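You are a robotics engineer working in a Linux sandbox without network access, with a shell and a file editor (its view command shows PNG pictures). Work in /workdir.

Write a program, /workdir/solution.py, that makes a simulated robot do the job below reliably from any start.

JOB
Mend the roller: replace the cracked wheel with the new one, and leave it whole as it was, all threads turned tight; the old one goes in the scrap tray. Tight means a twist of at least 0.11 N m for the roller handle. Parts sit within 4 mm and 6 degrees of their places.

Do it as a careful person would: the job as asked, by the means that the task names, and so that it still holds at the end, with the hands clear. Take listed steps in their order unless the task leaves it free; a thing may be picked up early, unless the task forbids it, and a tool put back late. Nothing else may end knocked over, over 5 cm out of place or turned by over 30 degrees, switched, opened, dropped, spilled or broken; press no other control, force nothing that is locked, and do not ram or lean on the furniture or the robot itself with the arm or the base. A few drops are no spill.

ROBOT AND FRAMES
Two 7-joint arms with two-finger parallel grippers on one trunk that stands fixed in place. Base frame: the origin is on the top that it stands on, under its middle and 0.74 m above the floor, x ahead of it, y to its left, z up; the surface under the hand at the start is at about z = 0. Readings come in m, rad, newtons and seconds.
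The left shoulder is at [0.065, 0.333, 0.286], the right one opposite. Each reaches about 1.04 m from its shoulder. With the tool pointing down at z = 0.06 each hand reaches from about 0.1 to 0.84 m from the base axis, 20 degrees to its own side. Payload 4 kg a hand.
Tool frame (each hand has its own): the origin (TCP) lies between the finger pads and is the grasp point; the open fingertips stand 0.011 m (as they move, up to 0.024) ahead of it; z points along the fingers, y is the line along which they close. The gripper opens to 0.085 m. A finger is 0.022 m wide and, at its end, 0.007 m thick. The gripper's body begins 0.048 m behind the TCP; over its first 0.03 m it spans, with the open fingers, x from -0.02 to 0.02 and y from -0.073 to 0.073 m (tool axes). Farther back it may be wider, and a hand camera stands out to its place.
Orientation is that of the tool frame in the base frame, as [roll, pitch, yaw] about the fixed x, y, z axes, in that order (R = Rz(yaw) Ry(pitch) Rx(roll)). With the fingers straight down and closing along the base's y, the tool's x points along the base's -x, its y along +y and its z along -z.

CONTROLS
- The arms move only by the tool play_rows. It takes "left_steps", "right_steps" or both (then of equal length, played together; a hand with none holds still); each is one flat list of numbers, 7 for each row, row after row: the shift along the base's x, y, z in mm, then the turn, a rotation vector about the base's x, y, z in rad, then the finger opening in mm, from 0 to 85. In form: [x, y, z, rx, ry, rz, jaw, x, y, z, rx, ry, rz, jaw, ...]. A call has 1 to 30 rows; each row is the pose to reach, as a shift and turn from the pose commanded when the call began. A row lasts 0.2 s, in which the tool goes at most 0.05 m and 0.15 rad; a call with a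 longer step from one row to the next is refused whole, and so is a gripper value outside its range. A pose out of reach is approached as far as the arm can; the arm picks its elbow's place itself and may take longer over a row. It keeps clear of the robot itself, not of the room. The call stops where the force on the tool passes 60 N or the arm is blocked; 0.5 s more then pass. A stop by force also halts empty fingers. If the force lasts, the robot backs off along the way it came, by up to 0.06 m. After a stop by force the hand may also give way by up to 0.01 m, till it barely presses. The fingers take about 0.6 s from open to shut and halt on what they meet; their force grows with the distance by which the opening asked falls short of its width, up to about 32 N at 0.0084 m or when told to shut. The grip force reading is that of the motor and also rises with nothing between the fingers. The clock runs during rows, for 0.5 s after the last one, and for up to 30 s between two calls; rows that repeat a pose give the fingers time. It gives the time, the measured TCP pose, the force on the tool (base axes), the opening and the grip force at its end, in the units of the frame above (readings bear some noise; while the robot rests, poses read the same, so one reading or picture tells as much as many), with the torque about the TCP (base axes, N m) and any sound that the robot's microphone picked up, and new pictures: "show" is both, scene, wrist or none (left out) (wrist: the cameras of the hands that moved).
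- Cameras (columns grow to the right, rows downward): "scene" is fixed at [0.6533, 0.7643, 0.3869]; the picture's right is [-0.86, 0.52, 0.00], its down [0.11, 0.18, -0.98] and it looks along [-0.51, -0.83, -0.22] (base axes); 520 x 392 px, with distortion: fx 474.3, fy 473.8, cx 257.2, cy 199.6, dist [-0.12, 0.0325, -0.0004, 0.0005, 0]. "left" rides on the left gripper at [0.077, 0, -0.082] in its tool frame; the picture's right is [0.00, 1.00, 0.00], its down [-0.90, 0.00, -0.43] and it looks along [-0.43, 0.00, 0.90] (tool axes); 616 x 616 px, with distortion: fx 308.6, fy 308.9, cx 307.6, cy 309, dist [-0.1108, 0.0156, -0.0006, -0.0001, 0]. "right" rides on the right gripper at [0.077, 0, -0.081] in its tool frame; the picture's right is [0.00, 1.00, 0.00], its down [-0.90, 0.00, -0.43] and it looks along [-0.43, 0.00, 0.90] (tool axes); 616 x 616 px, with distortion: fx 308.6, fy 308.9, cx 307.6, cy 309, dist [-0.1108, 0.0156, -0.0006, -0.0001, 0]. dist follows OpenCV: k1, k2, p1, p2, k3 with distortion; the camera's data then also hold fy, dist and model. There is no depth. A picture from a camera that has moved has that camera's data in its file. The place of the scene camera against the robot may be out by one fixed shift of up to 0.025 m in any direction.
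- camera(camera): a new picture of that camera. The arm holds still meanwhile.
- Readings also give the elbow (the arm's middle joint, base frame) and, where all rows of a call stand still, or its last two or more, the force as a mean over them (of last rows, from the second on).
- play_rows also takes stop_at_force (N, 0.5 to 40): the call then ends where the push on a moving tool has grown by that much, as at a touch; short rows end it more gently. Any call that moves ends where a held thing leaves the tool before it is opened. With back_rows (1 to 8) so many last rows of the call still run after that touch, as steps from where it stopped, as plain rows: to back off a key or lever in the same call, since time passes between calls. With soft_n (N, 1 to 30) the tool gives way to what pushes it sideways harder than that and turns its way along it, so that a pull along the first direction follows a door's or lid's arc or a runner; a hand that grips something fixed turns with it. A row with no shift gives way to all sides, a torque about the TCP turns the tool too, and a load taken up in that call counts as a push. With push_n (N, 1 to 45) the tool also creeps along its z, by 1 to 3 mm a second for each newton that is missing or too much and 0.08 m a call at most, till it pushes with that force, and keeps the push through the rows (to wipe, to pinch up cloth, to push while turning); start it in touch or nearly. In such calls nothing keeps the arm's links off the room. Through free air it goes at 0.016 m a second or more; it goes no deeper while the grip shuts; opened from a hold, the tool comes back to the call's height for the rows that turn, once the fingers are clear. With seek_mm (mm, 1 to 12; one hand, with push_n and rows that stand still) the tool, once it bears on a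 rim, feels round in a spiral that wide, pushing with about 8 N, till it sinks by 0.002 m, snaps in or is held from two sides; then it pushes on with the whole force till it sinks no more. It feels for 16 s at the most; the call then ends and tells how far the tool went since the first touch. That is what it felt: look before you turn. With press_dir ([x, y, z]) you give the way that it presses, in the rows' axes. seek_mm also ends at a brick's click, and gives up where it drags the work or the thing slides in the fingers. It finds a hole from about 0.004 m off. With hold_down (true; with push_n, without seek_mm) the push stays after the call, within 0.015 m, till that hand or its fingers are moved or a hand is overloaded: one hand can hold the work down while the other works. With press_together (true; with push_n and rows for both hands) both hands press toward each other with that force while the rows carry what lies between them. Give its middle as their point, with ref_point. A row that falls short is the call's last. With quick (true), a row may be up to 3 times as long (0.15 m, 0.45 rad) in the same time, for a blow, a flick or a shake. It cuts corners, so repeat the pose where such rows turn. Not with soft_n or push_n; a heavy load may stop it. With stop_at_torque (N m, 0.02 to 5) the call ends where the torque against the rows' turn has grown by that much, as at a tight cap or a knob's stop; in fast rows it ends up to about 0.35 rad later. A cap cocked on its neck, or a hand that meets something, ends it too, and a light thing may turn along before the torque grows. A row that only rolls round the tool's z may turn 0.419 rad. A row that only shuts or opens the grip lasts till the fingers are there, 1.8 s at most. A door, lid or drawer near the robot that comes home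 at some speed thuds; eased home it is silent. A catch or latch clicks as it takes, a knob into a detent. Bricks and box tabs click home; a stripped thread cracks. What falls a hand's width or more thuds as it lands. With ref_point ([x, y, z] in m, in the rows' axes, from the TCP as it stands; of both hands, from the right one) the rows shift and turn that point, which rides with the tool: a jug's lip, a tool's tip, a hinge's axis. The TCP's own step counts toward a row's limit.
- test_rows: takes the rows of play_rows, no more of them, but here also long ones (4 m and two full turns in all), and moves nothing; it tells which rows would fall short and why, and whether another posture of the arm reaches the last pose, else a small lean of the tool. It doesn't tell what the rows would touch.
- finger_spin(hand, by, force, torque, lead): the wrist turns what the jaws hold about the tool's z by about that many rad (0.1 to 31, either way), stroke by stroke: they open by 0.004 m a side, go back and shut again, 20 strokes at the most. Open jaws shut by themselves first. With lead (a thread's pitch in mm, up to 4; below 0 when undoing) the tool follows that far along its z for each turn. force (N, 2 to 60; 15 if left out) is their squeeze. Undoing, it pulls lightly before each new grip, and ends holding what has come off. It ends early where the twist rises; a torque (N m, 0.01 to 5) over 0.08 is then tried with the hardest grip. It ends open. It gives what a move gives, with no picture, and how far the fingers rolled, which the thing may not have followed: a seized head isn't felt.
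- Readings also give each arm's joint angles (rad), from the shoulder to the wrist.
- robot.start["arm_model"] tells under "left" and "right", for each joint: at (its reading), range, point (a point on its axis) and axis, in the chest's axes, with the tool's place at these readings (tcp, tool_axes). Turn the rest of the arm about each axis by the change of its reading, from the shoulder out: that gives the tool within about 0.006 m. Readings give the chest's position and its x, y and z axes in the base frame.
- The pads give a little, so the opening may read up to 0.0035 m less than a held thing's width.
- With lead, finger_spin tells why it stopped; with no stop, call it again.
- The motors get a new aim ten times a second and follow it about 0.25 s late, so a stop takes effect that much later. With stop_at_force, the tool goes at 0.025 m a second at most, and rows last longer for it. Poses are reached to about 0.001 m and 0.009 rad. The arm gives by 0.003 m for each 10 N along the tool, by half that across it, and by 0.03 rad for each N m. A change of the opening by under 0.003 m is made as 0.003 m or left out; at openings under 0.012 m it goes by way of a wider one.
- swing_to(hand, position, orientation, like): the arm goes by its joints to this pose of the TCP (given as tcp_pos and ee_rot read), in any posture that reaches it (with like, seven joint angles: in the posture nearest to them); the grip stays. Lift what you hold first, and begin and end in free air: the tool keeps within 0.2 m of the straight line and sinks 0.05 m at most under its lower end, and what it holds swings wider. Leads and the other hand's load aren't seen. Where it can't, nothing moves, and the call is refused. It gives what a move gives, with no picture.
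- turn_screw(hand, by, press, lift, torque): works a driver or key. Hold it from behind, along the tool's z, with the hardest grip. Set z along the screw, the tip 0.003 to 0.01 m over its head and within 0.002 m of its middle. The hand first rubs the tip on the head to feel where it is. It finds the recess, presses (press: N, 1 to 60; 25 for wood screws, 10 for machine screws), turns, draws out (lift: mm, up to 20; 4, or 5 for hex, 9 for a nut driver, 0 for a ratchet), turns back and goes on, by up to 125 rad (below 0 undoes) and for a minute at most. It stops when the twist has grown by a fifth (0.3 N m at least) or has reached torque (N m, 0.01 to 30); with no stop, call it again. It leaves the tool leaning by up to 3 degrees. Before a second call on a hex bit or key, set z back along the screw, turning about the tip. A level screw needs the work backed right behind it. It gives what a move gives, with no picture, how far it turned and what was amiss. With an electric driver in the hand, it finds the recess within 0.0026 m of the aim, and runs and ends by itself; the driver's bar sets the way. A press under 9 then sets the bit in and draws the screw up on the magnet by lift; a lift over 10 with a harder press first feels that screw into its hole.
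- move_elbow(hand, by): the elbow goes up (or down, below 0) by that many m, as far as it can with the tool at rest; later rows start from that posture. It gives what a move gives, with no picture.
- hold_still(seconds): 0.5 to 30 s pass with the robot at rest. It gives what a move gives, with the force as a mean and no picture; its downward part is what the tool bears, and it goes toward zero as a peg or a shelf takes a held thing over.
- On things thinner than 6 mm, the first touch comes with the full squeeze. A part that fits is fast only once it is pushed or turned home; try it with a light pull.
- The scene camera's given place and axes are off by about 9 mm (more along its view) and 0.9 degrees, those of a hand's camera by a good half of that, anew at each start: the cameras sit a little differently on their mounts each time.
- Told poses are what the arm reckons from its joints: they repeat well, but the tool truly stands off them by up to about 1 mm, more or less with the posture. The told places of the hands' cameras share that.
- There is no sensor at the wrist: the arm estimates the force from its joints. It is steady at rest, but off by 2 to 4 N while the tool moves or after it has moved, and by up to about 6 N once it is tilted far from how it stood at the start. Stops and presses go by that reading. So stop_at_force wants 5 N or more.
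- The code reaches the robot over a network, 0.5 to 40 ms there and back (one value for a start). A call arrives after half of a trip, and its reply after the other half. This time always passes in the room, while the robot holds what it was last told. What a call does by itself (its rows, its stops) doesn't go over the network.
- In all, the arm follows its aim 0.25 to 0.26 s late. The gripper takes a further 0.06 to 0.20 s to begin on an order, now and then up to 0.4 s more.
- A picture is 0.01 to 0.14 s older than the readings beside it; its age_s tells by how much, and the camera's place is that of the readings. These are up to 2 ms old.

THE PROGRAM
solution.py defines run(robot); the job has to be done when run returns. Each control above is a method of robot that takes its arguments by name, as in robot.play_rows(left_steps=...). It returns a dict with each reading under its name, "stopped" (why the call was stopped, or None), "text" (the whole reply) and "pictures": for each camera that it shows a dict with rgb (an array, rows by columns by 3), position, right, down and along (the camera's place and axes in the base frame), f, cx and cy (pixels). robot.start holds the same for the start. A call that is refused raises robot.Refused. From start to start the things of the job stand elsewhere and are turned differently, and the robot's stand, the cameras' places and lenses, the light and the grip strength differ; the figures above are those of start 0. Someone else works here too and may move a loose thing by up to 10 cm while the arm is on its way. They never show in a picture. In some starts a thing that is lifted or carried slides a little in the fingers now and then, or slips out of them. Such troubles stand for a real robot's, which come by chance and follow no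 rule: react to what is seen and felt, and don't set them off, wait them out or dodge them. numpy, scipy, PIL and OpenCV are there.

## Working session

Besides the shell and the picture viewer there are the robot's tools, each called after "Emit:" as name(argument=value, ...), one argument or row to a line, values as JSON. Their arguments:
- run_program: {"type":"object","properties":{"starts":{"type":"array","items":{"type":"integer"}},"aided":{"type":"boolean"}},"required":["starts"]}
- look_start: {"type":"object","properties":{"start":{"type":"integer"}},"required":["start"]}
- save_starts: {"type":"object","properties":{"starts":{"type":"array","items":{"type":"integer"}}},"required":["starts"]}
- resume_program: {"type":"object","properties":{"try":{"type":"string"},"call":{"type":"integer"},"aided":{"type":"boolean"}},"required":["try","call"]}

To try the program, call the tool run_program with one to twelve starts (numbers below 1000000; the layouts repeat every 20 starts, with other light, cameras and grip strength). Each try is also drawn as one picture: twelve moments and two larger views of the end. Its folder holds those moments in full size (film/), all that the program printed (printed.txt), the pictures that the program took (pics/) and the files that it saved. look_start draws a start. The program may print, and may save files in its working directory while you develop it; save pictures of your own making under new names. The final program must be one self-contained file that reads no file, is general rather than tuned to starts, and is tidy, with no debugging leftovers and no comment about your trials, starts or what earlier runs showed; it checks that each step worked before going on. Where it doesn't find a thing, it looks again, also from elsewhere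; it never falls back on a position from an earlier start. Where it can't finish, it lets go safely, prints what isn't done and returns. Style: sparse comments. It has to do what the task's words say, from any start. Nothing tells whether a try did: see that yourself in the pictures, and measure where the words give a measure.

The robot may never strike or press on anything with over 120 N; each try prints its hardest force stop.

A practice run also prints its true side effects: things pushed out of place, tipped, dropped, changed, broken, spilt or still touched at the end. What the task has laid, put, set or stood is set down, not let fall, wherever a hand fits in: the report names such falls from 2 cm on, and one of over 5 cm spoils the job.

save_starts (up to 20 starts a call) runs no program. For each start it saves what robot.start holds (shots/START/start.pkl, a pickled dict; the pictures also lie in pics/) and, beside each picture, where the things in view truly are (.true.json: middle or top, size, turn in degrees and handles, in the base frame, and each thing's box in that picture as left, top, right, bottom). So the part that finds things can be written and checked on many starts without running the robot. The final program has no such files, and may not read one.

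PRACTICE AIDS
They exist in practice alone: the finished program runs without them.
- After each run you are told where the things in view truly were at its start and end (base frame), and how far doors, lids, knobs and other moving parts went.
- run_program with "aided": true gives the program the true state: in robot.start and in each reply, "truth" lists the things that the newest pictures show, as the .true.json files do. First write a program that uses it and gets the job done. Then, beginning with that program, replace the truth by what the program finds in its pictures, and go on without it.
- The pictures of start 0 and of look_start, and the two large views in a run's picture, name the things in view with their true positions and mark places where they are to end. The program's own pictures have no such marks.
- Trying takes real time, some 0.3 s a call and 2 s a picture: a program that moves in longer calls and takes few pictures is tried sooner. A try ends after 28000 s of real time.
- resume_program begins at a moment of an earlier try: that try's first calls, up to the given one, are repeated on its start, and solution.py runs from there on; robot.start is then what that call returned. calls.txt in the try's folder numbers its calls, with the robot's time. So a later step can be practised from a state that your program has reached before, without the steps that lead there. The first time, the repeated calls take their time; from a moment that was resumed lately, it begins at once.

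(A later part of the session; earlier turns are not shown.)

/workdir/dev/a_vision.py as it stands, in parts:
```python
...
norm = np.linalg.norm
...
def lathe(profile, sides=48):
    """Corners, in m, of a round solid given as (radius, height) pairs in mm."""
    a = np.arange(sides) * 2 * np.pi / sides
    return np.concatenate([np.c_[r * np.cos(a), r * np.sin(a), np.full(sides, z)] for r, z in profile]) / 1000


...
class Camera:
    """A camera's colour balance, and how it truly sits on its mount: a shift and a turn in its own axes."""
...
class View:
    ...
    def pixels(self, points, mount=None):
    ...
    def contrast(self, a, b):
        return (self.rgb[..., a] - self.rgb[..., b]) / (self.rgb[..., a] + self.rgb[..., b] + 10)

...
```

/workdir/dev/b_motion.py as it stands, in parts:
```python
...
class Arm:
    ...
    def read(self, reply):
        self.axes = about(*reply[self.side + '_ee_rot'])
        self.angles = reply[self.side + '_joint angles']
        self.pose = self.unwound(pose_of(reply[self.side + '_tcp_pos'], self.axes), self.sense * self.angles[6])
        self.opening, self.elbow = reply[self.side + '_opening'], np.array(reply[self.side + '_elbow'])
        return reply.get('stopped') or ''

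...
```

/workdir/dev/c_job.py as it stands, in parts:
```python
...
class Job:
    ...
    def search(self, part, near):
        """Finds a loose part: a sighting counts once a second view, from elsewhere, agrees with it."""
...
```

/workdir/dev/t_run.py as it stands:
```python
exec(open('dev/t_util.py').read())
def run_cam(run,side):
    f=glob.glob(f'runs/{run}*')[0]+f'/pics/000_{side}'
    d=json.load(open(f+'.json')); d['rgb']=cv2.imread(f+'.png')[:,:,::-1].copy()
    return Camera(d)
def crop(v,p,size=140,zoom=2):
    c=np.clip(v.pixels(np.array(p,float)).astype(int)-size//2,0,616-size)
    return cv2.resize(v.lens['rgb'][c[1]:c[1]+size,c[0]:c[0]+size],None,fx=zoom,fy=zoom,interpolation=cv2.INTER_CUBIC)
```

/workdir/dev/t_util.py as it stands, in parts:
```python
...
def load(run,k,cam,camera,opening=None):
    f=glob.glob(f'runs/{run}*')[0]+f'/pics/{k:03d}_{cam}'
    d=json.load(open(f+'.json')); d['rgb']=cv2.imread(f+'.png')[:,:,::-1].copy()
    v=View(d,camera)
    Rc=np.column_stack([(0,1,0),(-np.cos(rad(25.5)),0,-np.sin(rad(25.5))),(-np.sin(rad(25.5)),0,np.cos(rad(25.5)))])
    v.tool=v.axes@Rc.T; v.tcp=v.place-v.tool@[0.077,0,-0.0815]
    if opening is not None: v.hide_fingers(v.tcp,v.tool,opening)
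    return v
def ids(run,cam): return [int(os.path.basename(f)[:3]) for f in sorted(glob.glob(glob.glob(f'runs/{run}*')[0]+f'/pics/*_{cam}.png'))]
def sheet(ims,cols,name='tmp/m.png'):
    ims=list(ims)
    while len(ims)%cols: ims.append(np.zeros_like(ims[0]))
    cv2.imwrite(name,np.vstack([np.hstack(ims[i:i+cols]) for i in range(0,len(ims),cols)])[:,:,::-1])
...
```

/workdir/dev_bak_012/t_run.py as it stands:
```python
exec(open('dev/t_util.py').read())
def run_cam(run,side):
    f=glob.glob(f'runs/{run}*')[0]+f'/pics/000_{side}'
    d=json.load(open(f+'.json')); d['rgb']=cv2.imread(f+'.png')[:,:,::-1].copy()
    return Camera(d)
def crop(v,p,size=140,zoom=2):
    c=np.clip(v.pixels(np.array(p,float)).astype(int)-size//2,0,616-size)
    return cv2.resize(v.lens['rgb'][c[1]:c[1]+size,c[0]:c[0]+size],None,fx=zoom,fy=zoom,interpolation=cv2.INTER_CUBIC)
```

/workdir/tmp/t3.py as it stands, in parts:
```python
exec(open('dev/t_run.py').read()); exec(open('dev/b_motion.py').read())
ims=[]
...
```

```bash
cd /workdir; grep -n "" runs/013_start35/log.txt | grep -v "grip 2[56]\|tray" | cut -c1-175 | sed -n 14,150p
```

```text
14:  22.6   not allowed [197.7, 302.2, 305.0] [0.0, 0.0, 128.1] right hand would fall short: row 3, 4, 5, 6 (row 3: the arm would meet the other arm; short by 0.001 m and 0.10
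15:  22.6   not allowed [197.7, 302.2, 305.0] [0.0, 15.0, 158.1] right hand would fall short: row 4, 5, 6, 7, 8 (row 4: the arm would meet the other arm; short by 0.004 m and 
16:  22.6   not allowed [191.5, 272.9, 305.0] [0.0, 0.0, 188.1] right hand would fall short: row 4, 5, 6, 7, 8 (row 4: the arm would meet the other arm; short by 0.0 m and 0.5
17:  22.6   not allowed [191.5, 272.9, 305.0] [0.0, 15.0, 158.1] right hand would fall short: row 5, 6, 7, 8 (row 5: the arm would meet the other arm; short by 0.0 m and 0.279
18:  22.6   reach r 54 NONE
19:  22.6   roller False right [197.7, 302.2, 229.0] [0.0, 0.0, 0.0, 0.0, 0.0, 0.0] q=1.00
20:  30.7   reach r 114 c=1.08 [484.6, -328.8, 419.5] [-0.1, 0.1, -137.7] q=[0.8, 0.5, 1.3, 1.2, -0.4, 1.8, -2.0]
21:  38.8   reach l 192 c=1.04 [193.6, 26.7, 360.9] [-0.2, 14.7, -30.3] q=[1.3, -0.1, 0.0, 1.8, 0.2, 1.3, -0.8]
22:  47.9   reach l 114 c=0.97 [205.0, 729.4, 419.3] [-0.1, -0.1, -67.9] q=[1.1, -0.6, 1.6, 1.2, 0.6, 1.8, 1.9]
23:  54.4   reach r 168 c=0.95 [194.3, 223.2, 361.7] [0.2, 15.0, 30.4] q=[1.7, 0.5, 0.6, 1.1, -0.1, 1.4, -0.7]
24:  55.2 MEASURE_ROLLER ['']
25:  59.0   reach r 54 c=0.34 [194.1, 300.4, 330.4] [0.2, 30.0, 93.1] q=[1.4, 0.5, 0.2, 1.3, -0.3, 0.9, 0.5]
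26:  63.8   reach r 54 c=0.50 [188.3, 270.2, 306.0] [-0.1, -0.3, -1.6] q=[1.5, 0.8, 0.6, 0.7, -0.4, 1.7, -1.2]
27:  70.7   reach r 54 c=0.77 [187.1, 270.9, 305.6] [-0.1, -0.1, 158.3] q=[1.4, 0.8, 0.1, 0.7, -0.1, 1.7, 1.4]
28:  75.0   reach r 27 c=0.27 [199.9, 300.1, 269.5] [0.3, 0.2, 118.6] q=[1.4, 0.9, 0.2, 0.5, -0.2, 1.7, 0.8]
29:  75.8   not allowed [199.1, 299.7, 270.0] [0.0, 25.0, 38.4] right hand would fall short: row 4, 5, 6 (row 4: the arm would meet the other arm; short by 0.0 m and 0.122 rad
30:  75.8   not allowed [199.1, 299.7, 270.0] [0.0, 25.0, 23.4] right hand would fall short: row 4, 5, 6 (row 4: the arm would meet the other arm; short by 0.0 m and 0.314 rad
31:  78.1   reach r 27 c=0.93 [198.6, 300.2, 270.7] [-0.0, 25.1, 83.2] q=[1.5, 0.5, 0.3, 1.4, -0.3, 0.9, 0.3]
32:  84.7   reach r 27 c=0.90 [199.6, 299.3, 280.6] [-0.1, -0.2, -51.7] q=[1.5, 1.0, 0.8, 0.5, -0.7, 1.8, -2.1]
33:  85.5   roller True right [199.1, 299.7, 229.1] [1.04, -1.44, -8.33, -0.21, 1.17, -0.01] q=0.97
34:  85.5   stack yaw 18.0 cracked 0.138 q=0.69
36:  85.5 SEARCH ['new wheel', '']
37:  85.5   fit rest new wheel 1 [318.9, 267.5, 6.0] yaw -12.9 tilt 0.0 q=0.95 | T wheel [318.0, 268.0, 6.0] -13 0
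38:  99.5   reach r 186 c=0.45 [329.6, 150.2, 338.3] [0.0, 0.1, 0.2] q=[1.4, 0.6, 0.7, 1.0, -0.4, 1.7, -0.8]
39: 100.2   fit rest new wheel 2 [318.6, 267.5, 6.1] yaw -13.1 tilt 0.3 q=0.83 | T wheel [318.0, 268.0, 6.0] -13 0
40: 100.2 PARK ['handle']
41: 100.2   not allowed [199.1, 299.7, 285.1] [0.0, 0.0, -54.0] right hand would fall short: row 8, 9, 10 (row 8: the arm would meet the other arm; short by 0.0 m and 0.122 ra
42: 100.2   not allowed [199.1, 299.7, 285.1] [0.0, 0.0, -72.0] right hand would fall short: row 9, 10 (row 9: the arm would meet the other arm; short by 0.0 m and 0.419 rad; 
43: 100.2   reach r 20 NONE
44: 100.2   not allowed [199.1, 299.7, 285.1] [0.0, 0.0, 0.0] right hand would fall short: row 7, 8, 9, 10 (row 7: the arm would meet the other arm; short by 0.0 m and 0.175 r
45: 100.2   not allowed [199.1, 299.7, 285.1] [0.0, 0.0, -18.0] right hand would fall short: row 8, 9, 10 (row 8: the arm would meet the other arm; short by 0.0 m and 0.244 ra
46: 100.2   not allowed [199.1, 299.7, 285.1] [0.0, 0.0, -36.0] right hand would fall short: row 9, 10 (row 9: the arm would meet the other arm; short by 0.0 m and 0.297 rad; 
47: 100.2   not allowed [199.1, 299.7, 285.1] [0.0, 0.0, -54.0] right hand would fall short: row 10 (row 10: the arm would meet the other arm; short by 0.0 m and 0.367 rad; no
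48: 100.2   not allowed [199.1, 299.7, 285.1] [0.0, 0.0, -72.0] right hand would fall short: row 10 (row 10: the arm would meet the other arm; short by 0.0 m and 0.052 rad; no
49: 100.2   reach r 20 NONE
50: 100.2   not allowed [199.1, 299.7, 285.1] [0.0, 0.0, 18.0] right hand would fall short: row 6, 7, 8, 9, 10 (row 6: the arm would meet the other arm; short by 0.0 m and 0.1
51: 100.2   not allowed [199.1, 299.7, 285.1] [0.0, 0.0, 36.0] right hand would fall short: row 6, 7, 8, 9, 10 (row 6: the arm would meet the other arm; short by 0.0 m and 0.4
52: 100.2   not allowed [199.1, 299.7, 285.1] [0.0, 0.0, 0.0] right hand would fall short: row 8, 9, 10 (row 8: the arm would meet the other arm; short by 0.0 m and 0.105 rad;
53: 100.2   not allowed [199.1, 299.7, 285.1] [0.0, 0.0, -18.0] right hand would fall short: row 10 (row 10: the arm would meet the other arm; short by 0.0 m and 0.087 rad; no
54: 100.2   not allowed [199.1, 299.7, 285.1] [0.0, 0.0, 54.0] right hand would fall short: row 5, 6, 7, 8, 9, 10 (row 5: the arm would meet the other arm; short by 0.017 m an
55: 104.3   reach r 20 c=0.60 [199.4, 299.4, 284.6] [-0.0, -0.1, -35.8] q=[1.5, 1.0, 0.7, 0.5, -0.6, 1.8, -1.8]
56: 105.0   fit axle handle 1 [199.5, 299.5, 229.5] yaw -1.1 tilt 0.3 q=1.00 | T roller  [198.0, 300.0, 229.0] -18 0
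57: 107.7   reach r 20 c=0.36 [200.1, 299.5, 285.5] [-0.1, 0.1, 17.8] q=[1.5, 0.9, 0.7, 0.5, -0.5, 1.8, -0.9]
83: 274.2   fit axle wheel 1 [198.8, 300.2, 185.0] yaw -17.3 tilt 0.2 q=0.63 | T wheel [198.0, 300.0, 185.0] -17 0
84: 276.2   shift score 0.51 [0. 0.] [198.8, 300.2, 185.0] | T wheel [198.0, 300.0, 185.0] -17 0
85: 276.2   shift score 0.22 [ 1.35368323 -2.70736646] [198.8, 300.2, 196.2] | T wheel [198.0, 300.0, 185.0] -17 0
86: 278.6   in hand handle True [-0.2, 0.2, 21.5] axis [0.5, 0.0] yaw -0.3 q=0.74 | T roller  [197.0, 300.0, 269.0] 14 0 [198.3, 299.4, 269.8]
87: 278.6 SET_DOWN ['right']
88: 281.2   reach r 288 c=0.71 [263.7, 142.1, 266.9] [0.3, 0.4, 30.1] q=[1.5, 0.6, 0.6, 1.3, -0.3, 1.4, -0.4]
89: 287.9   let go [263.6, 142.4, 56.4] [-0.1, 0.4, 30.0]
90: 289.7 PARK ['wheel']
91: 292.5   reach r 10 c=0.81 [198.4, 300.1, 246.8] [-0.0, -0.1, 18.9] q=[1.5, 0.9, 0.6, 0.6, -0.5, 1.7, -0.8]
92: 293.2   fit axle wheel 1 [198.8, 300.0, 185.0] yaw -17.1 tilt 0.4 q=0.55 | T wheel [198.0, 300.0, 185.0] -17 0
93: 294.8   reach r 10 c=0.79 [198.4, 300.0, 247.4] [-0.0, -0.1, 19.0] q=[1.5, 0.9, 0.6, 0.6, -0.5, 1.7, -0.8]
94: 300.9   grip 54.0 [199.0, 299.9, 196.1] [-0.1, 0.3, 18.8]
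95: 303.3 SET_DOWN ['right']
96: 306.8   ! r stopped in row 10 (right hand): the held thing left the tool; the commanded pose is now the measured one ['heard: thud'] [167.7, 78.0, 249.8] [0.0, -0.0, 60.2]
97: 308.3 RECOVER ['wheel']
98: 309.9 SEARCH ['wheel', '']
99: 311.8   reach r 168 c=0.03 [140.3, 32.3, 321.1] [0.3, 14.9, 60.1] q=[1.9, -0.0, 0.5, 1.9, 0.1, 1.1, -0.4]
100: 312.6   fit rest wheel 1 [319.0, 267.0, 6.0] yaw -13.2 tilt 0.2 q=0.92 | T wheel [318.0, 268.0, 6.0] -13 0
101: 312.6   fit rest wheel 1 [208.4, 16.4, 6.0] yaw 0.8 tilt 0.2 q=0.90 | T wheel [208.0, 17.0, 6.0] 1 0
102: 315.8   reach r 186 c=0.36 [316.9, -31.8, 337.5] [-0.1, 0.2, 60.1] q=[1.4, 0.2, 0.7, 1.6, -0.2, 1.4, 0.4]
103: 316.6   fit rest wheel 2 [208.6, 16.5, 5.8] yaw 0.9 tilt 0.1 q=0.63 | T wheel [208.0, 17.0, 6.0] 1 0
104: 316.6 PARK ['wheel']
105: 316.6 PARK ['spacer']
106: 316.6   not allowed [199.1, 299.7, 247.0] [0.0, 0.0, 54.0] right hand would fall short: row 4, 5 (row 4: the arm would meet the other arm; short by 0.022 m and 0.0 rad; n
107: 316.6   not allowed [199.1, 299.7, 247.0] [0.0, 0.0, 72.0] right hand would fall short: row 4, 5 (row 4: the arm would meet the other arm; short by 0.022 m and 0.0 rad; n
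108: 321.4   reach r 20 c=0.83 [198.6, 299.7, 246.4] [-0.2, -0.0, 17.8] q=[1.6, 0.9, 0.7, 0.6, -0.6, 1.7, -0.8]
109: 322.2   fit axle spacer 1 [199.2, 299.9, 173.2] yaw -4.4 tilt 0.1 q=0.91 | T spacer [198.0, 300.0, 173.0] -17 0
110: 323.6   reach r 20 c=0.77 [199.4, 300.3, 247.2] [0.2, -0.2, 17.9] q=[1.6, 0.9, 0.7, 0.7, -0.6, 1.7, -0.8]
111: 329.4   grip 22.8 [198.8, 300.2, 193.3] [-0.1, -0.1, 18.2]
112: 332.3 SET_DOWN ['right']
113: 335.5   reach r 1008 c=1.28 [151.1, 125.1, 250.0] [0.1, -0.0, 29.9] q=[1.9, 0.5, 0.8, 1.5, -0.4, 1.3, -0.5]
114: 342.0   let go [151.0, 125.6, 25.8] [-0.1, -0.3, 29.9]
115: 343.8 PARK ['wheel']
116: 348.6   straightened [ 1.8  0.7  0.7  1.8 -0.5  0.9 -0.4] [ 1.4  0.4 -0.   1.3  0.   1.5 -0.9] [150.3, 125.0, 340.5] [-0.3, -0.4, 29.8]
117: 351.3   reach r 10 c=0.99 [199.3, 299.6, 248.0] [0.3, -0.0, 17.9] q=[1.4, 0.9, 0.0, 0.6, -0.0, 1.6, -1.0]
118: 352.1   fit axle wheel 1 [198.7, 300.0, 161.3] yaw -17.0 tilt 0.5 q=0.64 | T wheel [198.0, 300.0, 162.0] -17 0
119: 353.6   reach r 10 c=0.99 [199.0, 300.4, 246.6] [0.1, 0.3, 19.1] q=[1.4, 0.9, 0.0, 0.6, -0.0, 1.6, -1.0]
120: 359.9   grip 54.0 [198.7, 300.8, 172.9] [0.4, -0.1, 19.1]
121: 363.2 SET_DOWN ['right']
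122: 366.9   reach r 1008 c=1.58 [312.1, 62.6, 249.3] [-0.2, -0.8, 90.0] q=[0.8, 0.4, -0.3, 1.5, 0.1, 1.2, 0.5]
123: 373.0   ! r stopped in row 9 (right hand): the force on the tool changed by as much as was asked; the commanded pose now lies on the row's line, as far along as the tool 
124: 375.0   let go [311.7, 62.4, 20.2] [0.2, -0.6, 90.3]
125: 376.8 PARK ['spacer']
126: 376.8   not allowed [199.1, 299.7, 247.0] [0.0, 0.0, 90.0] right hand would fall short: row 5 (row 5: the arm would meet the other arm; short by 0.053 m and 0.0 rad; anot
127: 376.8   not allowed [199.1, 299.7, 247.0] [0.0, 0.0, 54.0] right hand would fall short: row 4, 5 (row 4: the arm would meet the other arm; short by 0.003 m and 0.0 rad; a
128: 380.4   reach r 20 c=1.04 [198.9, 299.6, 246.5] [0.2, -0.4, 107.8] q=[1.3, 0.9, -0.3, 0.6, 0.2, 1.6, 0.4]
129: 381.2   fit axle spacer 1 [199.1, 299.6, 149.5] yaw 0.1 tilt 0.1 q=0.85 | T spacer [198.0, 300.0, 150.0] -17 0
130: 382.6   reach r 20 c=1.01 [199.1, 299.3, 246.8] [-0.2, -0.1, 107.8] q=[1.3, 0.9, -0.3, 0.6, 0.2, 1.6, 0.4]
131: 388.7   grip 24.0 [198.8, 299.5, 170.2] [-0.2, -0.1, 108.3]
132: 392.4 SET_DOWN ['right']
133: 395.6   reach r 1008 c=1.59 [359.6, 157.9, 250.0] [0.1, -0.0, 59.8] q=[0.9, 0.7, -0.2, 1.1, 0.1, 1.4, -0.0]
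134: 402.3   let go [359.7, 157.7, 25.8] [0.1, -0.0, 60.3]
135: 404.1 SCRAP ['cracked wheel']
136: 407.5   reach r 10 c=1.11 [198.3, 294.1, 246.6] [-0.2, 32.0, 89.6] q=[1.0, 0.5, -0.4, 1.5, 0.1, 0.6, 0.2]
137: 408.2   fit axle cracked wheel 1 [198.7, 300.0, 137.5] yaw -17.0 tilt 0.2 q=0.62 | T cracked [198.0, 300.0, 138.0] -17 0
138: 409.7   reach r 10 c=1.07 [198.7, 294.0, 246.9] [0.0, 31.6, 91.3] q=[1.0, 0.5, -0.4, 1.5, 0.1, 0.6, 0.2]
139: 415.8   grip 54.0 [198.4, 294.3, 146.7] [-0.0, 31.8, 90.9]
140: 420.1 DROP_OFF ['right']
141: 420.1 SET_DOWN ['right', 'left']
142: 424.1   reach r 720 c=1.82 [282.5, -86.3, 249.4] [-0.2, 31.8, 120.1] q=[-0.6, 0.4, -1.2, 2.0, -0.2, 1.0, 1.7]
143: 430.8   let go [282.9, -87.7, 23.1] [0.4, 31.9, 119.8]
144: 438.5   reach r 114 c=1.02 [479.2, -401.8, 420.6] [0.2, -0.5, 127.6] q=[-0.8, 0.4, -1.1, 1.2, 0.4, 1.8, 2.0]
145: 445.9   straightened [ 1.1 -0.6  1.6  1.2  0.6  1.8  1.9] [-1.2  0.3  0.   1.2 -0.   1.7  2.4] [204.5, 729.4, 419.6] [0.1, 0.1, -67.7]
146: 454.3   reach l 70 c=0.01 [280.9, -82.6, 96.3] [-0.0, -0.1, -60.2] q=[-1.4, -1.0, -1.9, 1.7, -1.0, 1.3, 0.9]
147: 454.3 CALIBRATE ['left', 'cracked wheel']
148: 457.7   reach l 9 c=0.33 [280.1, -83.1, 96.7] [-0.2, 0.1, -2.5] q=[-1.4, -1.1, -1.7, 1.7, -1.1, 1.4, -0.1]
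149: 463.0   reach l 9 c=0.21 [280.2, -82.2, 116.4] [0.0, 0.1, -129.2] q=[-1.5, -0.8, -2.1, 1.7, -0.8, 1.1, 1.9]
150: 467.2   reach l 9 c=0.10 [280.4, -82.4, 196.7] [-0.2, -0.5, -60.1] q=[-1.4, -0.9, -1.7, 1.6, -0.9, 1.5, 0.8]
151: 467.9   fit rest cracked wheel 4 [281.4, -80.7, 6.0] yaw 12.2 tilt 0.4 q=0.82 | T cracked [281.0, -80.0, 6.0] 12 0
152: 483.6   reach l 70 c=0.00 [281.0, -80.9, 96.0] [0.3, -0.0, -59.8] q=[-1.4, -1.0, -1.8, 1.7, -1.0, 1.3, 0.9]
153: 484.3   fit rest cracked wheel 1 [281.3, -80.7, 6.1] yaw 12.1 tilt 0.5 q=0.88 | T cracked [281.0, -80.0, 6.0] 12 0
154: 486.2   reach l 70 c=0.00 [281.0, -81.0, 96.3] [0.3, 0.1, -59.8] q=[-1.4, -1.0, -1.8, 1.7, -1.0, 1.3, 0.9]
155: 492.2   grip 54.3 [281.3, -80.8, 21.4] [-0.1, 0.3, -60.2]
156: 493.4 DROP_OFF ['left']
157: 499.9   reach l 168 c=0.16 [176.6, 491.7, 281.1] [0.3, 15.3, 30.0] q=[-1.1, -0.4, 0.0, 2.3, -0.2, 1.1, 0.7]
159: 504.2   reach l 756 c=1.44 [233.5, 521.3, 250.1] [-0.1, -12.3, 0.1] q=[-0.9, 0.1, -0.3, 2.0, 0.2, 1.2, 0.6]
161: 511.6   let go [233.2, 522.3, 28.2] [0.0, -11.6, 0.2]
162: 514.0   fit rest cracked wheel 1 [229.3, 521.0, 10.1] yaw 1.1 tilt 0.1 q=0.74 | T cracked [229.0, 522.0, 10.0] 1 0
163: 514.0 MOUNT ['new wheel']
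164: 519.6   reach l 114 c=1.08 [60.6, 755.3, 420.2] [0.2, -0.1, -47.7] q=[-1.5, 0.3, 0.1, 1.2, -0.0, 1.7, 2.4]
165: 523.8   straightened [-0.8  0.4 -1.1  1.2  0.4  1.8  2. ] [-0.2  0.3 -0.1  1.2  0.   1.7  2.4] [479.3, -401.1, 421.2] [0.4, -0.6, 127.7]
166: 530.9   reach r 70 c=0.54 [318.7, 268.0, 97.1] [-0.1, 0.2, 22.6] q=[1.1, 1.0, -0.1, 0.9, 0.1, 1.2, -0.8]
167: 531.6   fit rest new wheel 1 [319.5, 268.3, 5.9] yaw -12.4 tilt 0.6 q=0.34 | T wheel [318.0, 268.0, 6.0] -13 0
168: 531.6 RECOVER ['new wheel']
169: 534.5 SEARCH ['new wheel', '']
170: 537.5   reach r 186 c=0.05 [272.7, 239.9, 320.8] [0.2, 14.9, 29.9] q=[1.3, 0.6, -0.1, 1.0, 0.2, 1.3, -0.8]
171: 538.3   fit rest new wheel 1 [318.9, 267.3, 6.0] yaw -13.0 tilt 0.2 q=0.94 | T wheel [318.0, 268.0, 6.0] -13 0
172: 540.9   reach r 186 c=0.39 [239.3, 119.6, 310.4] [-0.2, 29.8, 30.1] q=[1.4, 0.2, -0.0, 1.8, 0.5, 0.9, -1.2]
173: 541.7   fit rest new wheel 2 [319.2, 267.4, 6.1] yaw -13.2 tilt 0.1 q=0.90 | T wheel [318.0, 268.0, 6.0] -13 0
174: 541.7 MOUNT ['new wheel']
175: 546.2   reach r 70 c=0.39 [319.1, 267.7, 95.9] [0.2, -0.0, 23.0] q=[1.1, 1.0, -0.1, 0.9, 0.1, 1.2, -0.8]
176: 546.9   fit rest new wheel 1 [322.5, 268.4, 5.9] yaw -12.0 tilt 0.7 q=0.32 | T wheel [318.0, 268.0, 6.0] -13 0
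177: 546.9 RECOVER ['new wheel']
178: 549.2 SEARCH ['new wheel', '']
```

```bash
cd /workdir; grep -n "" runs/013_start35/log.txt | grep  "fit rest\|RECOVER\|slip\|left the" | cut -c1-150 | sed -n 10,70p; grep -n "SCRAP" -A40 runs/013_start25/log.txt | grep "fit\|tray\|let go\|REC" | cut -c1-150; head -13 runs/013_start35/log.txt | cut -c1-150; python3 - <<'EOF'
import cv2
im=cv2.imread('runs/013_start35/fits.png'); print(im.shape); cv2.imwrite('tmp/m.png',im[440:440+220*5])
EOF
```

```text
162: 514.0   fit rest cracked wheel 1 [229.3, 521.0, 10.1] yaw 1.1 tilt 0.1 q=0.74 | T cracked [229.0, 522.0, 10.0] 1 0
167: 531.6   fit rest new wheel 1 [319.5, 268.3, 5.9] yaw -12.4 tilt 0.6 q=0.34 | T wheel [318.0, 268.0, 6.0] -13 0
168: 531.6 RECOVER ['new wheel']
171: 538.3   fit rest new wheel 1 [318.9, 267.3, 6.0] yaw -13.0 tilt 0.2 q=0.94 | T wheel [318.0, 268.0, 6.0] -13 0
173: 541.7   fit rest new wheel 2 [319.2, 267.4, 6.1] yaw -13.2 tilt 0.1 q=0.90 | T wheel [318.0, 268.0, 6.0] -13 0
176: 546.9   fit rest new wheel 1 [322.5, 268.4, 5.9] yaw -12.0 tilt 0.7 q=0.32 | T wheel [318.0, 268.0, 6.0] -13 0
177: 546.9 RECOVER ['new wheel']
180: 553.1   fit rest new wheel 1 [318.9, 266.9, 6.0] yaw -13.1 tilt 0.2 q=0.93 | T wheel [318.0, 268.0, 6.0] -13 0
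182: 556.5   fit rest new wheel 2 [319.1, 267.1, 6.1] yaw -13.0 tilt 0.1 q=0.90 | T wheel [318.0, 268.0, 6.0] -13 0
185: 561.9   fit rest new wheel 1 [322.3, 269.9, 5.8] yaw -14.8 tilt 0.3 q=0.28 | T wheel [318.0, 268.0, 6.0] -13 0
186: 561.9 RECOVER ['new wheel']
189: 567.9   fit rest new wheel 1 [318.8, 267.1, 6.0] yaw -13.0 tilt 0.2 q=0.94 | T wheel [318.0, 268.0, 6.0] -13 0
191: 571.2   fit rest new wheel 2 [319.2, 267.2, 6.1] yaw -13.1 tilt 0.2 q=0.92 | T wheel [318.0, 268.0, 6.0] -13 0
194: 576.4   fit rest new wheel 1 [319.7, 267.7, 5.9] yaw -13.1 tilt 1.3 q=0.49 | T wheel [318.0, 268.0, 6.0] -13 0
209: 613.9   fit rest spacer 1 [360.5, 157.7, 6.1] yaw -0.1 tilt 0.1 q=0.96 | T spacer [360.0, 158.0, 6.0] 7 0
213: 625.9   ! r stopped in row 12 (right hand): the held thing left the tool; the commanded pose is now the measured one ['heard: thud, thud'] [220.2
214: 627.4 RECOVER ['spacer']
237: 640.8   fit rest spacer 1 [254.1, 251.4, 6.0] yaw -0.2 tilt 0.1 q=1.00 | T spacer [253.0, 252.0, 6.0] 11 0
239: 644.3   fit rest spacer 2 [254.1, 251.3, 6.0] yaw -0.2 tilt 0.2 q=1.00 | T spacer [253.0, 252.0, 6.0] 11 0
242: 651.0   fit rest spacer 1 [254.1, 251.4, 6.2] yaw -1.5 tilt 0.2 q=0.80 | T spacer [253.0, 252.0, 6.0] 11 0
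256: 687.5   fit rest wheel 1 [309.9, 61.4, 5.6] yaw -17.5 tilt 1.7 q=0.73 | T wheel [309.0, 62.0, 6.0] -17 0
270: 723.0   fit rest spacer 1 [151.4, 125.2, 6.1] yaw 0.2 tilt 0.1 q=0.98 | T spacer [150.0, 125.0, 6.0] -5 0
285: 757.8   fit rest wheel 1 [209.2, 17.0, 5.8] yaw 0.7 tilt 0.7 q=0.35 | T wheel [208.0, 17.0, 6.0] 1 0
286: 757.8 RECOVER ['wheel']
289: 764.2   fit rest wheel 1 [207.8, 16.8, 6.0] yaw 1.2 tilt 0.2 q=0.82 | T wheel [208.0, 17.0, 6.0] 1 0
291: 767.5   fit rest wheel 2 [207.8, 16.8, 6.0] yaw 1.2 tilt 0.1 q=0.51 | T wheel [208.0, 17.0, 6.0] 1 0
294: 771.9   fit rest wheel 1 [210.5, 19.1, 5.9] yaw -0.6 tilt 0.6 q=0.27 | T wheel [208.0, 17.0, 6.0] 1 0
295: 771.9 RECOVER ['wheel']
298: 778.0   fit rest wheel 1 [207.9, 16.5, 6.0] yaw 0.7 tilt 0.2 q=0.74 | T wheel [208.0, 17.0, 6.0] 1 0
300: 781.5   fit rest wheel 2 [207.9, 16.4, 6.0] yaw 0.5 tilt 0.1 q=0.49 | T wheel [208.0, 17.0, 6.0] 1 0
303: 786.1   fit rest wheel 1 [208.7, 17.1, 5.9] yaw 0.5 tilt 0.4 q=0.31 | T wheel [208.0, 17.0, 6.0] 1 0
304: 786.1 RECOVER ['wheel']
307: 792.1   fit rest wheel 1 [207.8, 16.7, 6.0] yaw 1.1 tilt 0.2 q=0.78 | T wheel [208.0, 17.0, 6.0] 1 0
309: 795.3   fit rest wheel 2 [207.7, 16.6, 6.0] yaw 0.9 tilt 0.1 q=0.54 | T wheel [208.0, 17.0, 6.0] 1 0
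312: 799.9   fit rest wheel 1 [210.2, 19.0, 5.9] yaw -1.2 tilt 1.0 q=0.23 | T wheel [208.0, 17.0, 6.0] 1 0
313: 799.9 RECOVER ['wheel']
316: 806.0   fit rest wheel 1 [207.9, 16.5, 6.0] yaw 0.6 tilt 0.2 q=0.82 | T wheel [208.0, 17.0, 6.0] 1 0
318: 809.5   fit rest wheel 2 [207.8, 16.5, 6.0] yaw 0.5 tilt 0.1 q=0.56 | T wheel [208.0, 17.0, 6.0] 1 0
321: 813.8   fit rest wheel 1 [208.8, 17.0, 5.9] yaw 0.5 tilt 0.8 q=0.40 | T wheel [208.0, 17.0, 6.0] 1 0
335: 848.4   fit rest handle 1 [263.4, 141.6, 35.0] yaw -1.2 tilt 0.6 q=0.97 | T roller  [262.0, 142.0, 35.0] -10 0
83- 317.6   fit axle cracked wheel 1 [197.8, 250.4, 137.6] yaw -17.1 tilt 0.2 q=0.76 | T cracked [197.0, 250.0, 138.0] -17 0
89- 340.0   let go [371.3, 123.9, 23.3] [-0.1, 32.4, 30.0]
96- 366.5   fit rest cracked wheel 4 [376.6, 127.5, 6.0] yaw -5.2 tilt 0.2 q=0.82 | T cracked [376.0, 127.0, 6.0] -5 0
98- 383.9   fit rest cracked wheel 1 [376.8, 127.5, 6.0] yaw -5.2 tilt 0.2 q=0.82 | T cracked [376.0, 127.0, 6.0] -5 0
103- 402.1   tray 1 ([222.0, 476.0], 90)
105- 406.9   tray 1 ([222.0, 472.0], 90)
106- 413.5   let go [224.4, 476.9, 29.1] [-0.0, -12.4, 29.8]
107- 415.9   fit rest cracked wheel 1 [221.8, 476.4, 9.7] yaw -6.1 tilt 0.8 q=0.00 | T cracked [220.0, 476.0, 10.0] -6 0
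108- 415.9 RECOVER ['cracked wheel']
112- 431.3   fit rest cracked wheel 1 [221.2, 476.2, 10.0] yaw -6.3 tilt 0.2 q=0.80 | T cracked [220.0, 476.0, 10.0] -6 0
114- 435.1   fit rest cracked wheel 2 [221.2, 476.2, 9.9] yaw -6.0 tilt 0.6 q=0.73 | T cracked [220.0, 476.0, 10.0] -6 0
119- 456.7   fit rest cracked wheel 1 [221.7, 477.0, 9.8] yaw -6.1 tilt 0.6 q=0.81 | T cracked [220.0, 476.0, 10.0] -6 0
124- 470.7   tray 1 ([220.0, 474.0], 90)
126- 474.6   tray 1 ([222.0, 474.0], 90)
127- 481.5   let go [225.5, 474.3, 28.8] [-0.0, -15.8, 0.0]
128- 483.7   fit rest cracked wheel 1 [219.7, 475.2, 9.8] yaw 2.1 tilt 0.8 q=0.79 | T cracked [219.0, 474.0, 10.0] 2 0
132- 496.1   fit rest new wheel 1 [271.6, 93.5, 5.8] yaw 17.8 tilt 0.7 q=0.95 | T wheel [271.0, 93.0, 6.0] -18 0
138- 509.5   fit axle spacer 1 [198.2, 249.9, 125.8] yaw 0.3 tilt 0.2 q=0.87 | T spacer [198.0, 250.0, 126.0] -17 0
140- 519.2   let go [198.8, 250.5, 163.0] [1.0, 1.3, 90.7]
143- 527.2   fit axle new wheel 2 [198.0, 250.2, 138.2] yaw 17.5 tilt 0.6 q=0.61 | T wheel [198.0, 250.0, 138.0] -18 0
146- 532.5   fit rest spacer 1 [200.4, -66.1, 6.1] yaw 0.1 tilt 0.1 q=1.00 | T spacer [200.0, -67.0, 6.0] -17 0
152- 546.0   fit axle new wheel 1 [198.1, 250.1, 137.6] yaw 17.5 tilt 0.1 q=0.58 | T wheel [198.0, 250.0, 138.0] -18 0
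154- 556.3   let go [198.0, 250.5, 169.3] [-0.3, -0.0, 17.6]
   4.8   reach l 168 c=1.06 [261.6, 302.8, 377.8] [-0.1, -0.1, 90.0] q=[0.7, -0.3, 0.3, 1.9, 0.1, 1.6, -1.9]
   5.5 MEASURE_ROLLER ['']
  10.6   reach l 114 c=1.25 [204.5, 730.5, 419.6] [0.1, 0.2, 207.4] q=[-0.5, 0.5, 1.3, 1.2, -0.5, 1.8, -2.0]
  17.7   reach r 54 c=0.36 [197.5, 301.4, 330.8] [0.1, 30.0, 78.1] q=[2.0, 0.6, 1.1, 1.4, -0.8, 1.0, 0.6]
  21.9   reach r 54 c=0.48 [192.3, 273.1, 305.0] [0.3, -0.0, -1.7] q=[1.7, 0.9, 1.2, 0.7, -0.9, 1.8, -1.1]
  22.6   not allowed [191.5, 272.9, 305.0] [0.0, 0.0, 158.1] right hand would fall short: row 3, 4, 5, 6 (row 3: the arm would meet the other arm; sho
  22.6   not allowed [191.5, 272.9, 305.0] [0.0, 0.0, 143.1] right hand would fall short: row 3, 4, 5, 6 (row 3: the arm would meet the other arm; sho
  22.6   not allowed [191.5, 272.9, 305.0] [0.0, 0.0, 128.1] right hand would fall short: row 4, 5, 6 (row 4: the arm would meet the other arm; short 
  22.6   not allowed [191.5, 272.9, 305.0] [0.0, 0.0, 173.1] right hand would fall short: row 4, 5, 6, 7, 8 (row 4: the arm would meet the other arm; 
  22.6   not allowed [197.7, 302.2, 305.0] [0.0, 0.0, 158.1] right hand would fall short: row 3, 4, 5, 6 (row 3: the arm would meet the other arm; sho
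  22.6   not allowed [197.7, 302.2, 305.0] [0.0, 0.0, 143.1] right hand would fall short: row 3, 4, 5, 6 (row 3: the arm would meet the other arm; sho
  22.6   not allowed [191.5, 272.9, 305.0] [0.0, 0.0, 113.1] right hand would fall short: row 4, 5, 6 (row 4: the arm would meet the other arm; short 
  22.6   not allowed [197.7, 302.2, 305.0] [0.0, 15.0, 143.1] right hand would fall short: row 3, 4, 5, 6 (row 3: the arm would meet the other arm; sh
(2420, 1760, 3)
```

View /workdir/tmp/m.png

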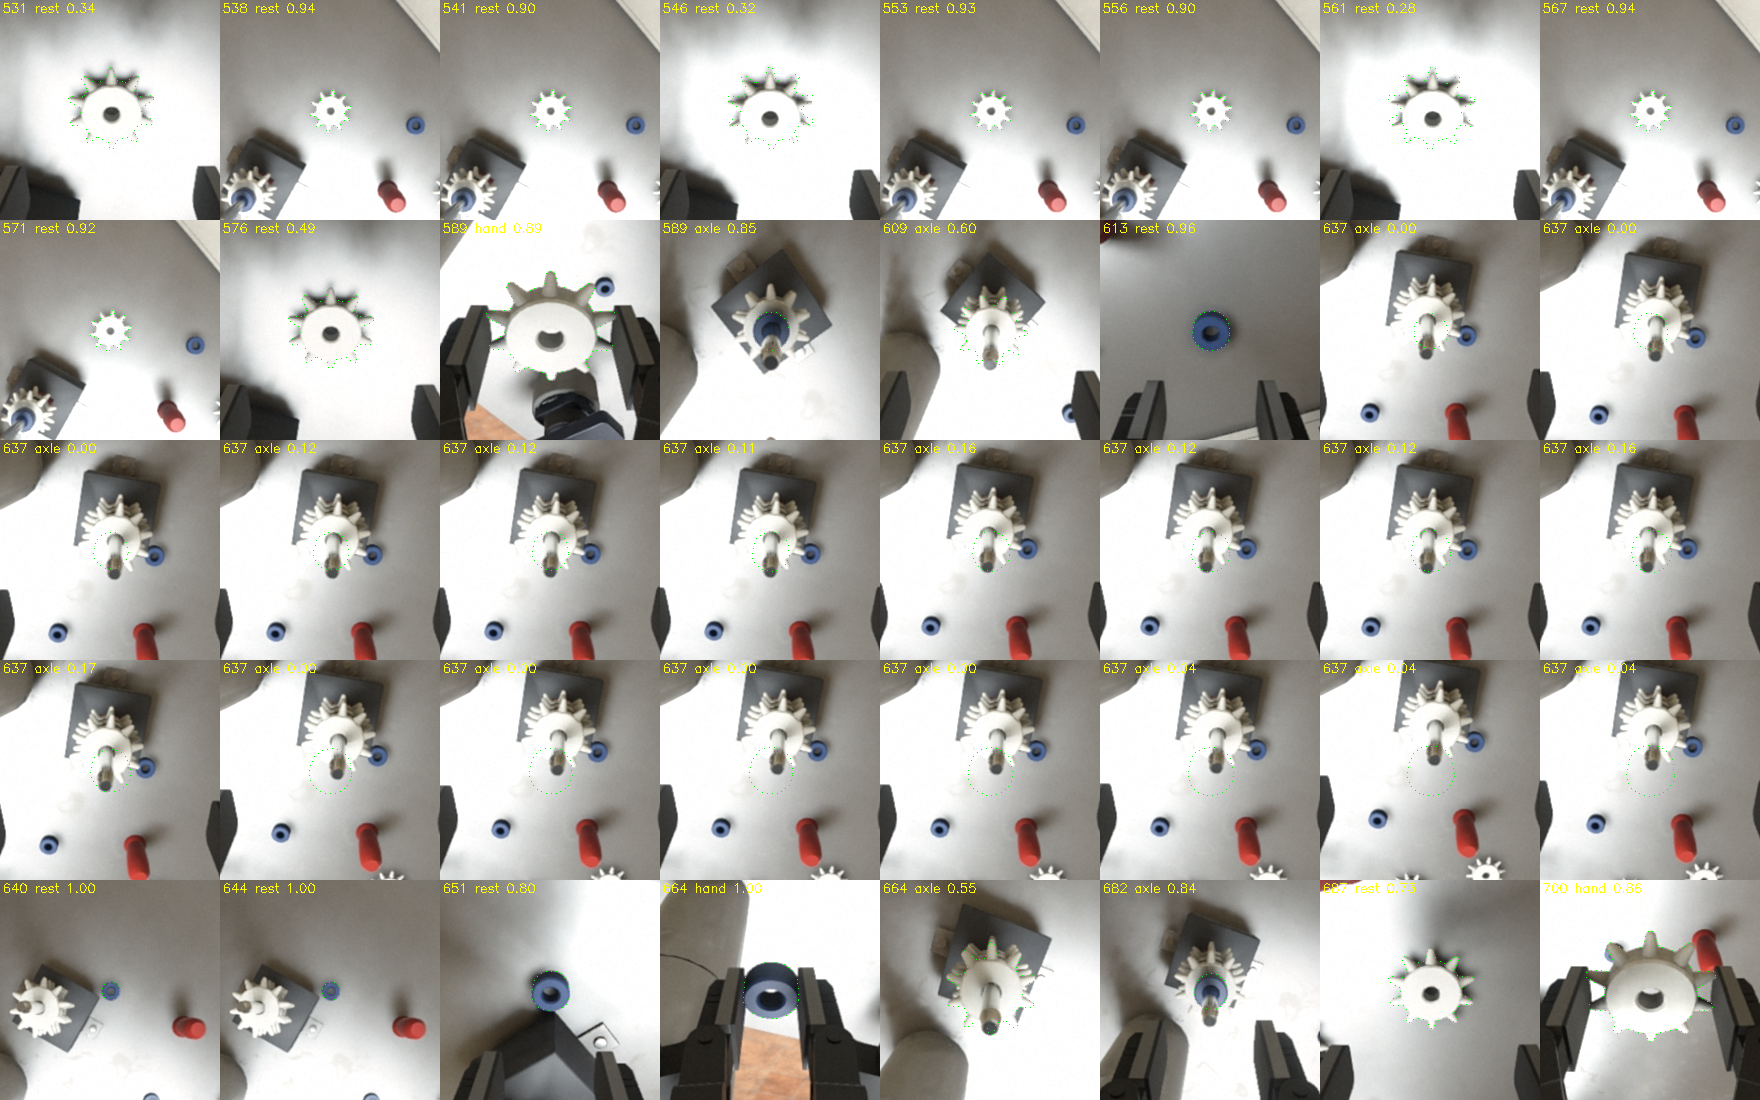

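```bash
cd /workdir; cat > tmp/qs.py <<'EOF'
import re,glob,sys,collections,numpy as np
D=collections.defaultdict(list)
for pat in sys.argv[1:]:
  for f in sorted(glob.glob(f'runs/{pat}*/log.txt')):
    for l in open(f):
        m=re.search(r'([\d.]+)\s+fit (\w+) ([a-z ]+) (\d) \[(.*?)\] yaw (\S+) tilt (\S+) q=(\S+)(?: \| T (.{1,7}?) +\[(.*?)\] (\S+))?',l)
        if m:
            c=np.array(eval(m[5])); kind=m[3].split()[-1]
            if m[10]:
                t=np.array(eval(m[10])); ok=np.linalg.norm(c-t)<4.5 and {'wheel':m[9] in('wheel','cracked'),'spacer':m[9]=='spacer','handle':m[9].startswith('roller')}[kind]
                e=np.linalg.norm((c-t)[:2])
            else: ok=True; e=0
            D[(m[2],kind,m[4],ok)].append((float(m[8]),f[5:-8],m[1],round(e,1)))
        m=re.search(r'([\d.]+)\s+in hand ([a-z ]+) (True|False) .* q=(\S+)',l)
        if m: D[('hand',m[2].split()[-1],'1',m[3])].append((float(m[4]),f[5:-8],m[1],0))
        m=re.search(r'([\d.]+)\s+(stack|roller True).* q=(\S+)',l)
        if m: D[(m[2],'','','')].append((float(m[3]),f[5:-8],m[1],0))
for k in sorted(D,key=str):
    v=sorted(D[k]); q=[x[0] for x in v]
    print(k,len(v),'med %.2f p10 %.2f'%(np.median(q),np.percentile(q,10)),' '.join('%.2f@%s:%s'%(x[0],x[1].replace('_start','/'),x[2]) for x in (v[::-1] if k[3] is False else v)[:4]))
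EOF
python3 tmp/qs.py 012 013
cat > tmp/t4.py <<'EOF'
exec(open('dev/t_run.py').read())
run='013_start25'; cam=run_cam(run,'left'); I=ids(run,'left'); print(I, cam.balance)
ims=[]
for k in I[-12:]:
    v=load(run,k,'left',cam); c=np.array([.220,.476,.016]); uv=v.pixels(c+lathe([(13,0)],16))
    val=np.median(map_coordinates(v.contrast(0,2),[uv[:,1],uv[:,0]],order=1)); im=crop(v,c,140,2); cv2.putText(im,'%d %.2f'%(k,val),(3,16),0,0.6,(0,255,0),2); ims.append(im)
sheet(ims,6)
EOF
python3 tmp/t4.py
```

```text
('axle', 'handle', '1', True) 95 med 0.98 p10 0.92 0.86@013/20:53.2 0.86@013/23:524.3 0.90@012/24:136.2 0.90@012/32:601.4
('axle', 'handle', '2', True) 40 med 0.97 p10 0.94 0.90@013/20:747.1 0.91@012/24:547.3 0.92@012/32:597.7 0.94@012/32:762.8
('axle', 'spacer', '1', True) 104 med 0.85 p10 0.79 0.71@013/22:248.4 0.74@012/26:388.8 0.74@012/26:458.5 0.74@012/36:687.9
('axle', 'spacer', '2', True) 40 med 0.84 p10 0.83 0.81@013/22:388.1 0.82@013/28:398.1 0.82@013/35:752.7 0.82@013/36:466.2
('axle', 'spacer', '2', np.False_) 18 med 0.04 p10 0.00 0.00@013/35:637.3 0.00@013/35:637.3 0.00@013/35:637.3 0.00@013/35:637.3
('axle', 'wheel', '1', True) 148 med 0.76 p10 0.68 0.55@013/35:293.2 0.55@013/35:664.4 0.58@013/25:546.0 0.62@012/32:262.0
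('axle', 'wheel', '2', True) 62 med 0.70 p10 0.60 0.55@013/35:718.4 0.57@013/25:598.1 0.59@012/22:342.6 0.59@013/22:351.0
('hand', 'handle', '1', 'True') 41 med 0.93 p10 0.70 0.63@013/36:586.6 0.64@013/25:684.2 0.69@012/24:533.6 0.69@013/36:151.5
('hand', 'spacer', '1', 'False') 12 med 0.95 p10 0.93 0.92@012/32:459.9 0.93@012/34:403.7 0.95@012/22:361.0 0.95@012/22:389.4
('hand', 'spacer', '1', 'True') 40 med 1.00 p10 0.94 0.87@012/24:393.7 0.89@013/33:390.6 0.91@012/26:353.2 0.93@012/29:442.4
('hand', 'wheel', '1', 'True') 62 med 0.83 p10 0.70 0.66@013/22:474.2 0.68@013/22:406.8 0.70@012/24:430.7 0.70@012/27:465.7
('rest', 'handle', '1', True) 20 med 0.95 p10 0.90 0.86@012/24:521.1 0.89@013/22:492.8 0.90@012/36:707.4 0.93@013/20:554.3
('rest', 'spacer', '1', True) 63 med 0.98 p10 0.94 0.80@013/35:651.0 0.92@012/32:343.2 0.94@012/22:376.6 0.94@012/32:475.6
('rest', 'spacer', '2', True) 5 med 1.00 p10 1.00 1.00@012/32:369.3 1.00@012/34:232.1 1.00@013/31:374.6 1.00@013/33:368.5
('rest', 'wheel', '1', True) 136 med 0.70 p10 0.49 0.00@013/25:415.9 0.00@013/37:318.1 0.23@013/35:799.9 0.27@013/35:771.9
('rest', 'wheel', '1', np.False_) 3 med 0.28 p10 0.16 0.13@013/30:35.4 0.28@013/35:561.9 0.32@013/35:546.9
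('rest', 'wheel', '2', True) 34 med 0.73 p10 0.53 0.49@013/35:781.5 0.49@013/37:322.5 0.51@013/35:767.5 0.53@013/37:48.8
('rest', 'wheel', '4', True) 4 med 0.84 p10 0.82 0.82@013/25:366.5 0.82@013/35:467.9 0.87@012/36:334.4 0.91@013/36:334.3
('roller True', '', '', '') 22 med 0.96 p10 0.69 0.62@012/21:33.4 0.66@012/36:30.1 0.68@012/34:35.5 0.77@012/22:32.9
('stack', '', '', '') 22 med 0.72 p10 0.70 0.68@012/35:42.9 0.69@013/35:85.5 0.70@013/38:35.1 0.71@012/29:33.5
[0, 284, 288, 292, 296, 301, 315, 319, 325, 350, 362, 367, 373] [0.9936508  0.96892655 1.0432099 ]
```

View /workdir/tmp/m.png

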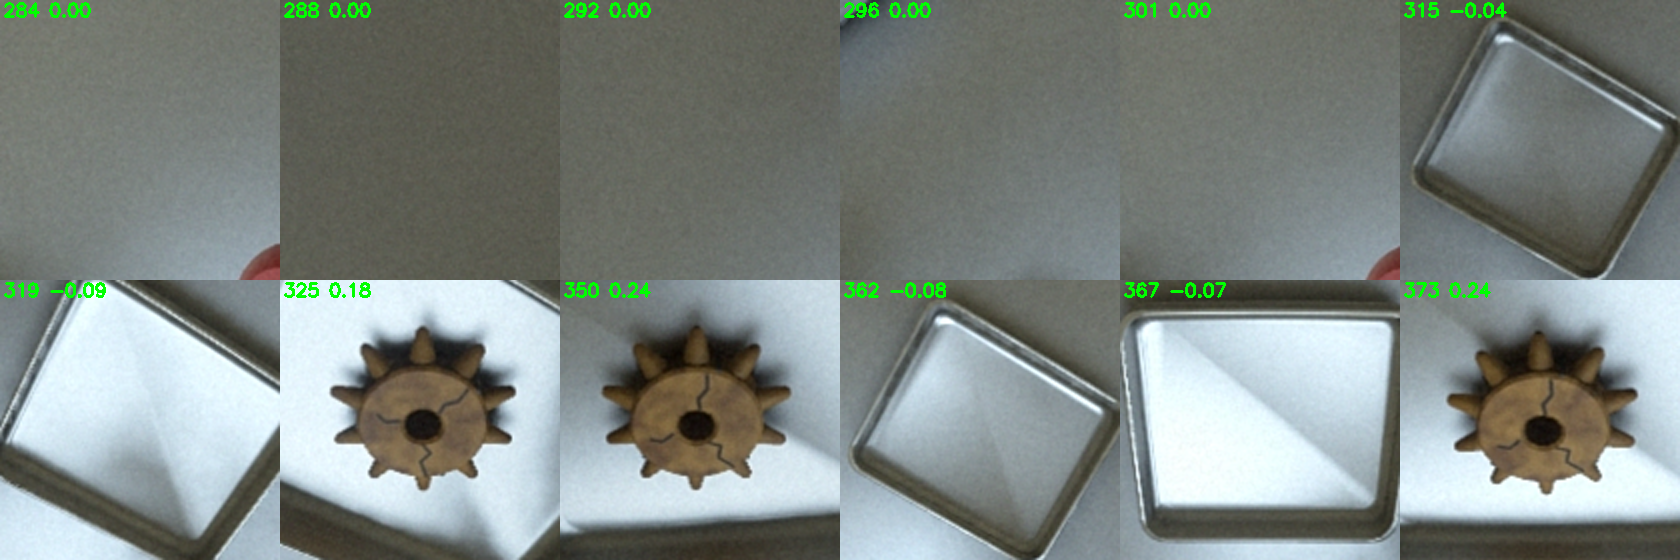

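```bash
cd /workdir; cat > dev/t_dump.py <<'EOF'
exec(open('dev/t_run.py').read())
def dumped(run):
    """yields (entry, views) for each logged fit of a run"""
    P={}
    for f in glob.glob(f'runs/{run}/pics/*.json'):
        if 'true' in f or 'scene' in f: continue
        d=json.load(open(f)); P[f[:-5]]=(np.array(d['position']),d)
    names=list(P); places=np.array([P[n][0] for n in names])
    for e in pickle.load(open(f'runs/{run}/dump.pkl','rb')):
        def views(e=e):
            V=[]
            for place,usable,mount,balance in e['views']:
                n=names[int(norm(places-place,axis=1).argmin())]; d=dict(P[n][1]); d['rgb']=cv2.imread(n+'.png')[:,:,::-1].copy()
                c=Camera(d); c.balance=balance; c.mount=mount; c.calibrated=True
                v=View(d,c); v.usable=cv2.imdecode(usable,0); v.name=n; V.append(v)
            return V
        yield e,views
def nearest(e):
    T=[t for t in e['truth'] if 'centre' in t and 'axle' not in t['name']]
    return min(T,key=lambda t:norm(np.array(t['centre'])-e['centre'])) if T else None
EOF
cat > tmp/t5.py <<'EOF'
exec(open('dev/t_dump.py').read())
R={True:[],False:[]}
for run in sorted(glob.glob('runs/01[23]_*')):
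    run=run[5:]
    for e,views in dumped(run):
        t=nearest(e)
        if e['shape']==0 and e['centre'][2]<0.02 and t and 'wheel' in t['name'] and norm(np.array(t['centre'])-e['centre'])<0.004 and (len(e['a'])<5):
            v=views()[0]; uv=v.pixels(e['centre']+lathe([(13,6)],16))
            f=lambda im: np.median(map_coordinates(im,[uv[:,1],uv[:,0]],order=1))
            R[t['name'].startswith('cracked')].append((f(v.contrast(0,2)),f(v.contrast(0,1)),f(v.contrast(1,2)),f(v.rgb.mean(2))))
for k in R:
    a=np.array(R[k]); print(k,len(a)); print(np.round(np.percentile(a,[0,5,50,95,100],axis=0).T,2))
EOF
python3 tmp/t5.py
```

```text
True 20
[[1.8000e-01 2.2000e-01 3.1000e-01 3.7000e-01 4.3000e-01]
 [9.0000e-02 9.0000e-02 1.2000e-01 1.4000e-01 1.6000e-01]
 [9.0000e-02 1.3000e-01 2.0000e-01 2.4000e-01 3.0000e-01]
 [7.6970e+01 8.4400e+01 1.0501e+02 1.2639e+02 1.3270e+02]]
False 91
[[-7.0000e-02 -5.0000e-02 -3.0000e-02  1.0000e-02  2.0000e-02]
 [-3.0000e-02 -3.0000e-02 -1.0000e-02  1.0000e-02  2.0000e-02]
 [-5.0000e-02 -3.0000e-02 -2.0000e-02  0.0000e+00  1.0000e-02]
 [ 1.4313e+02  1.6104e+02  2.2995e+02  2.5484e+02  2.5491e+02]]
```

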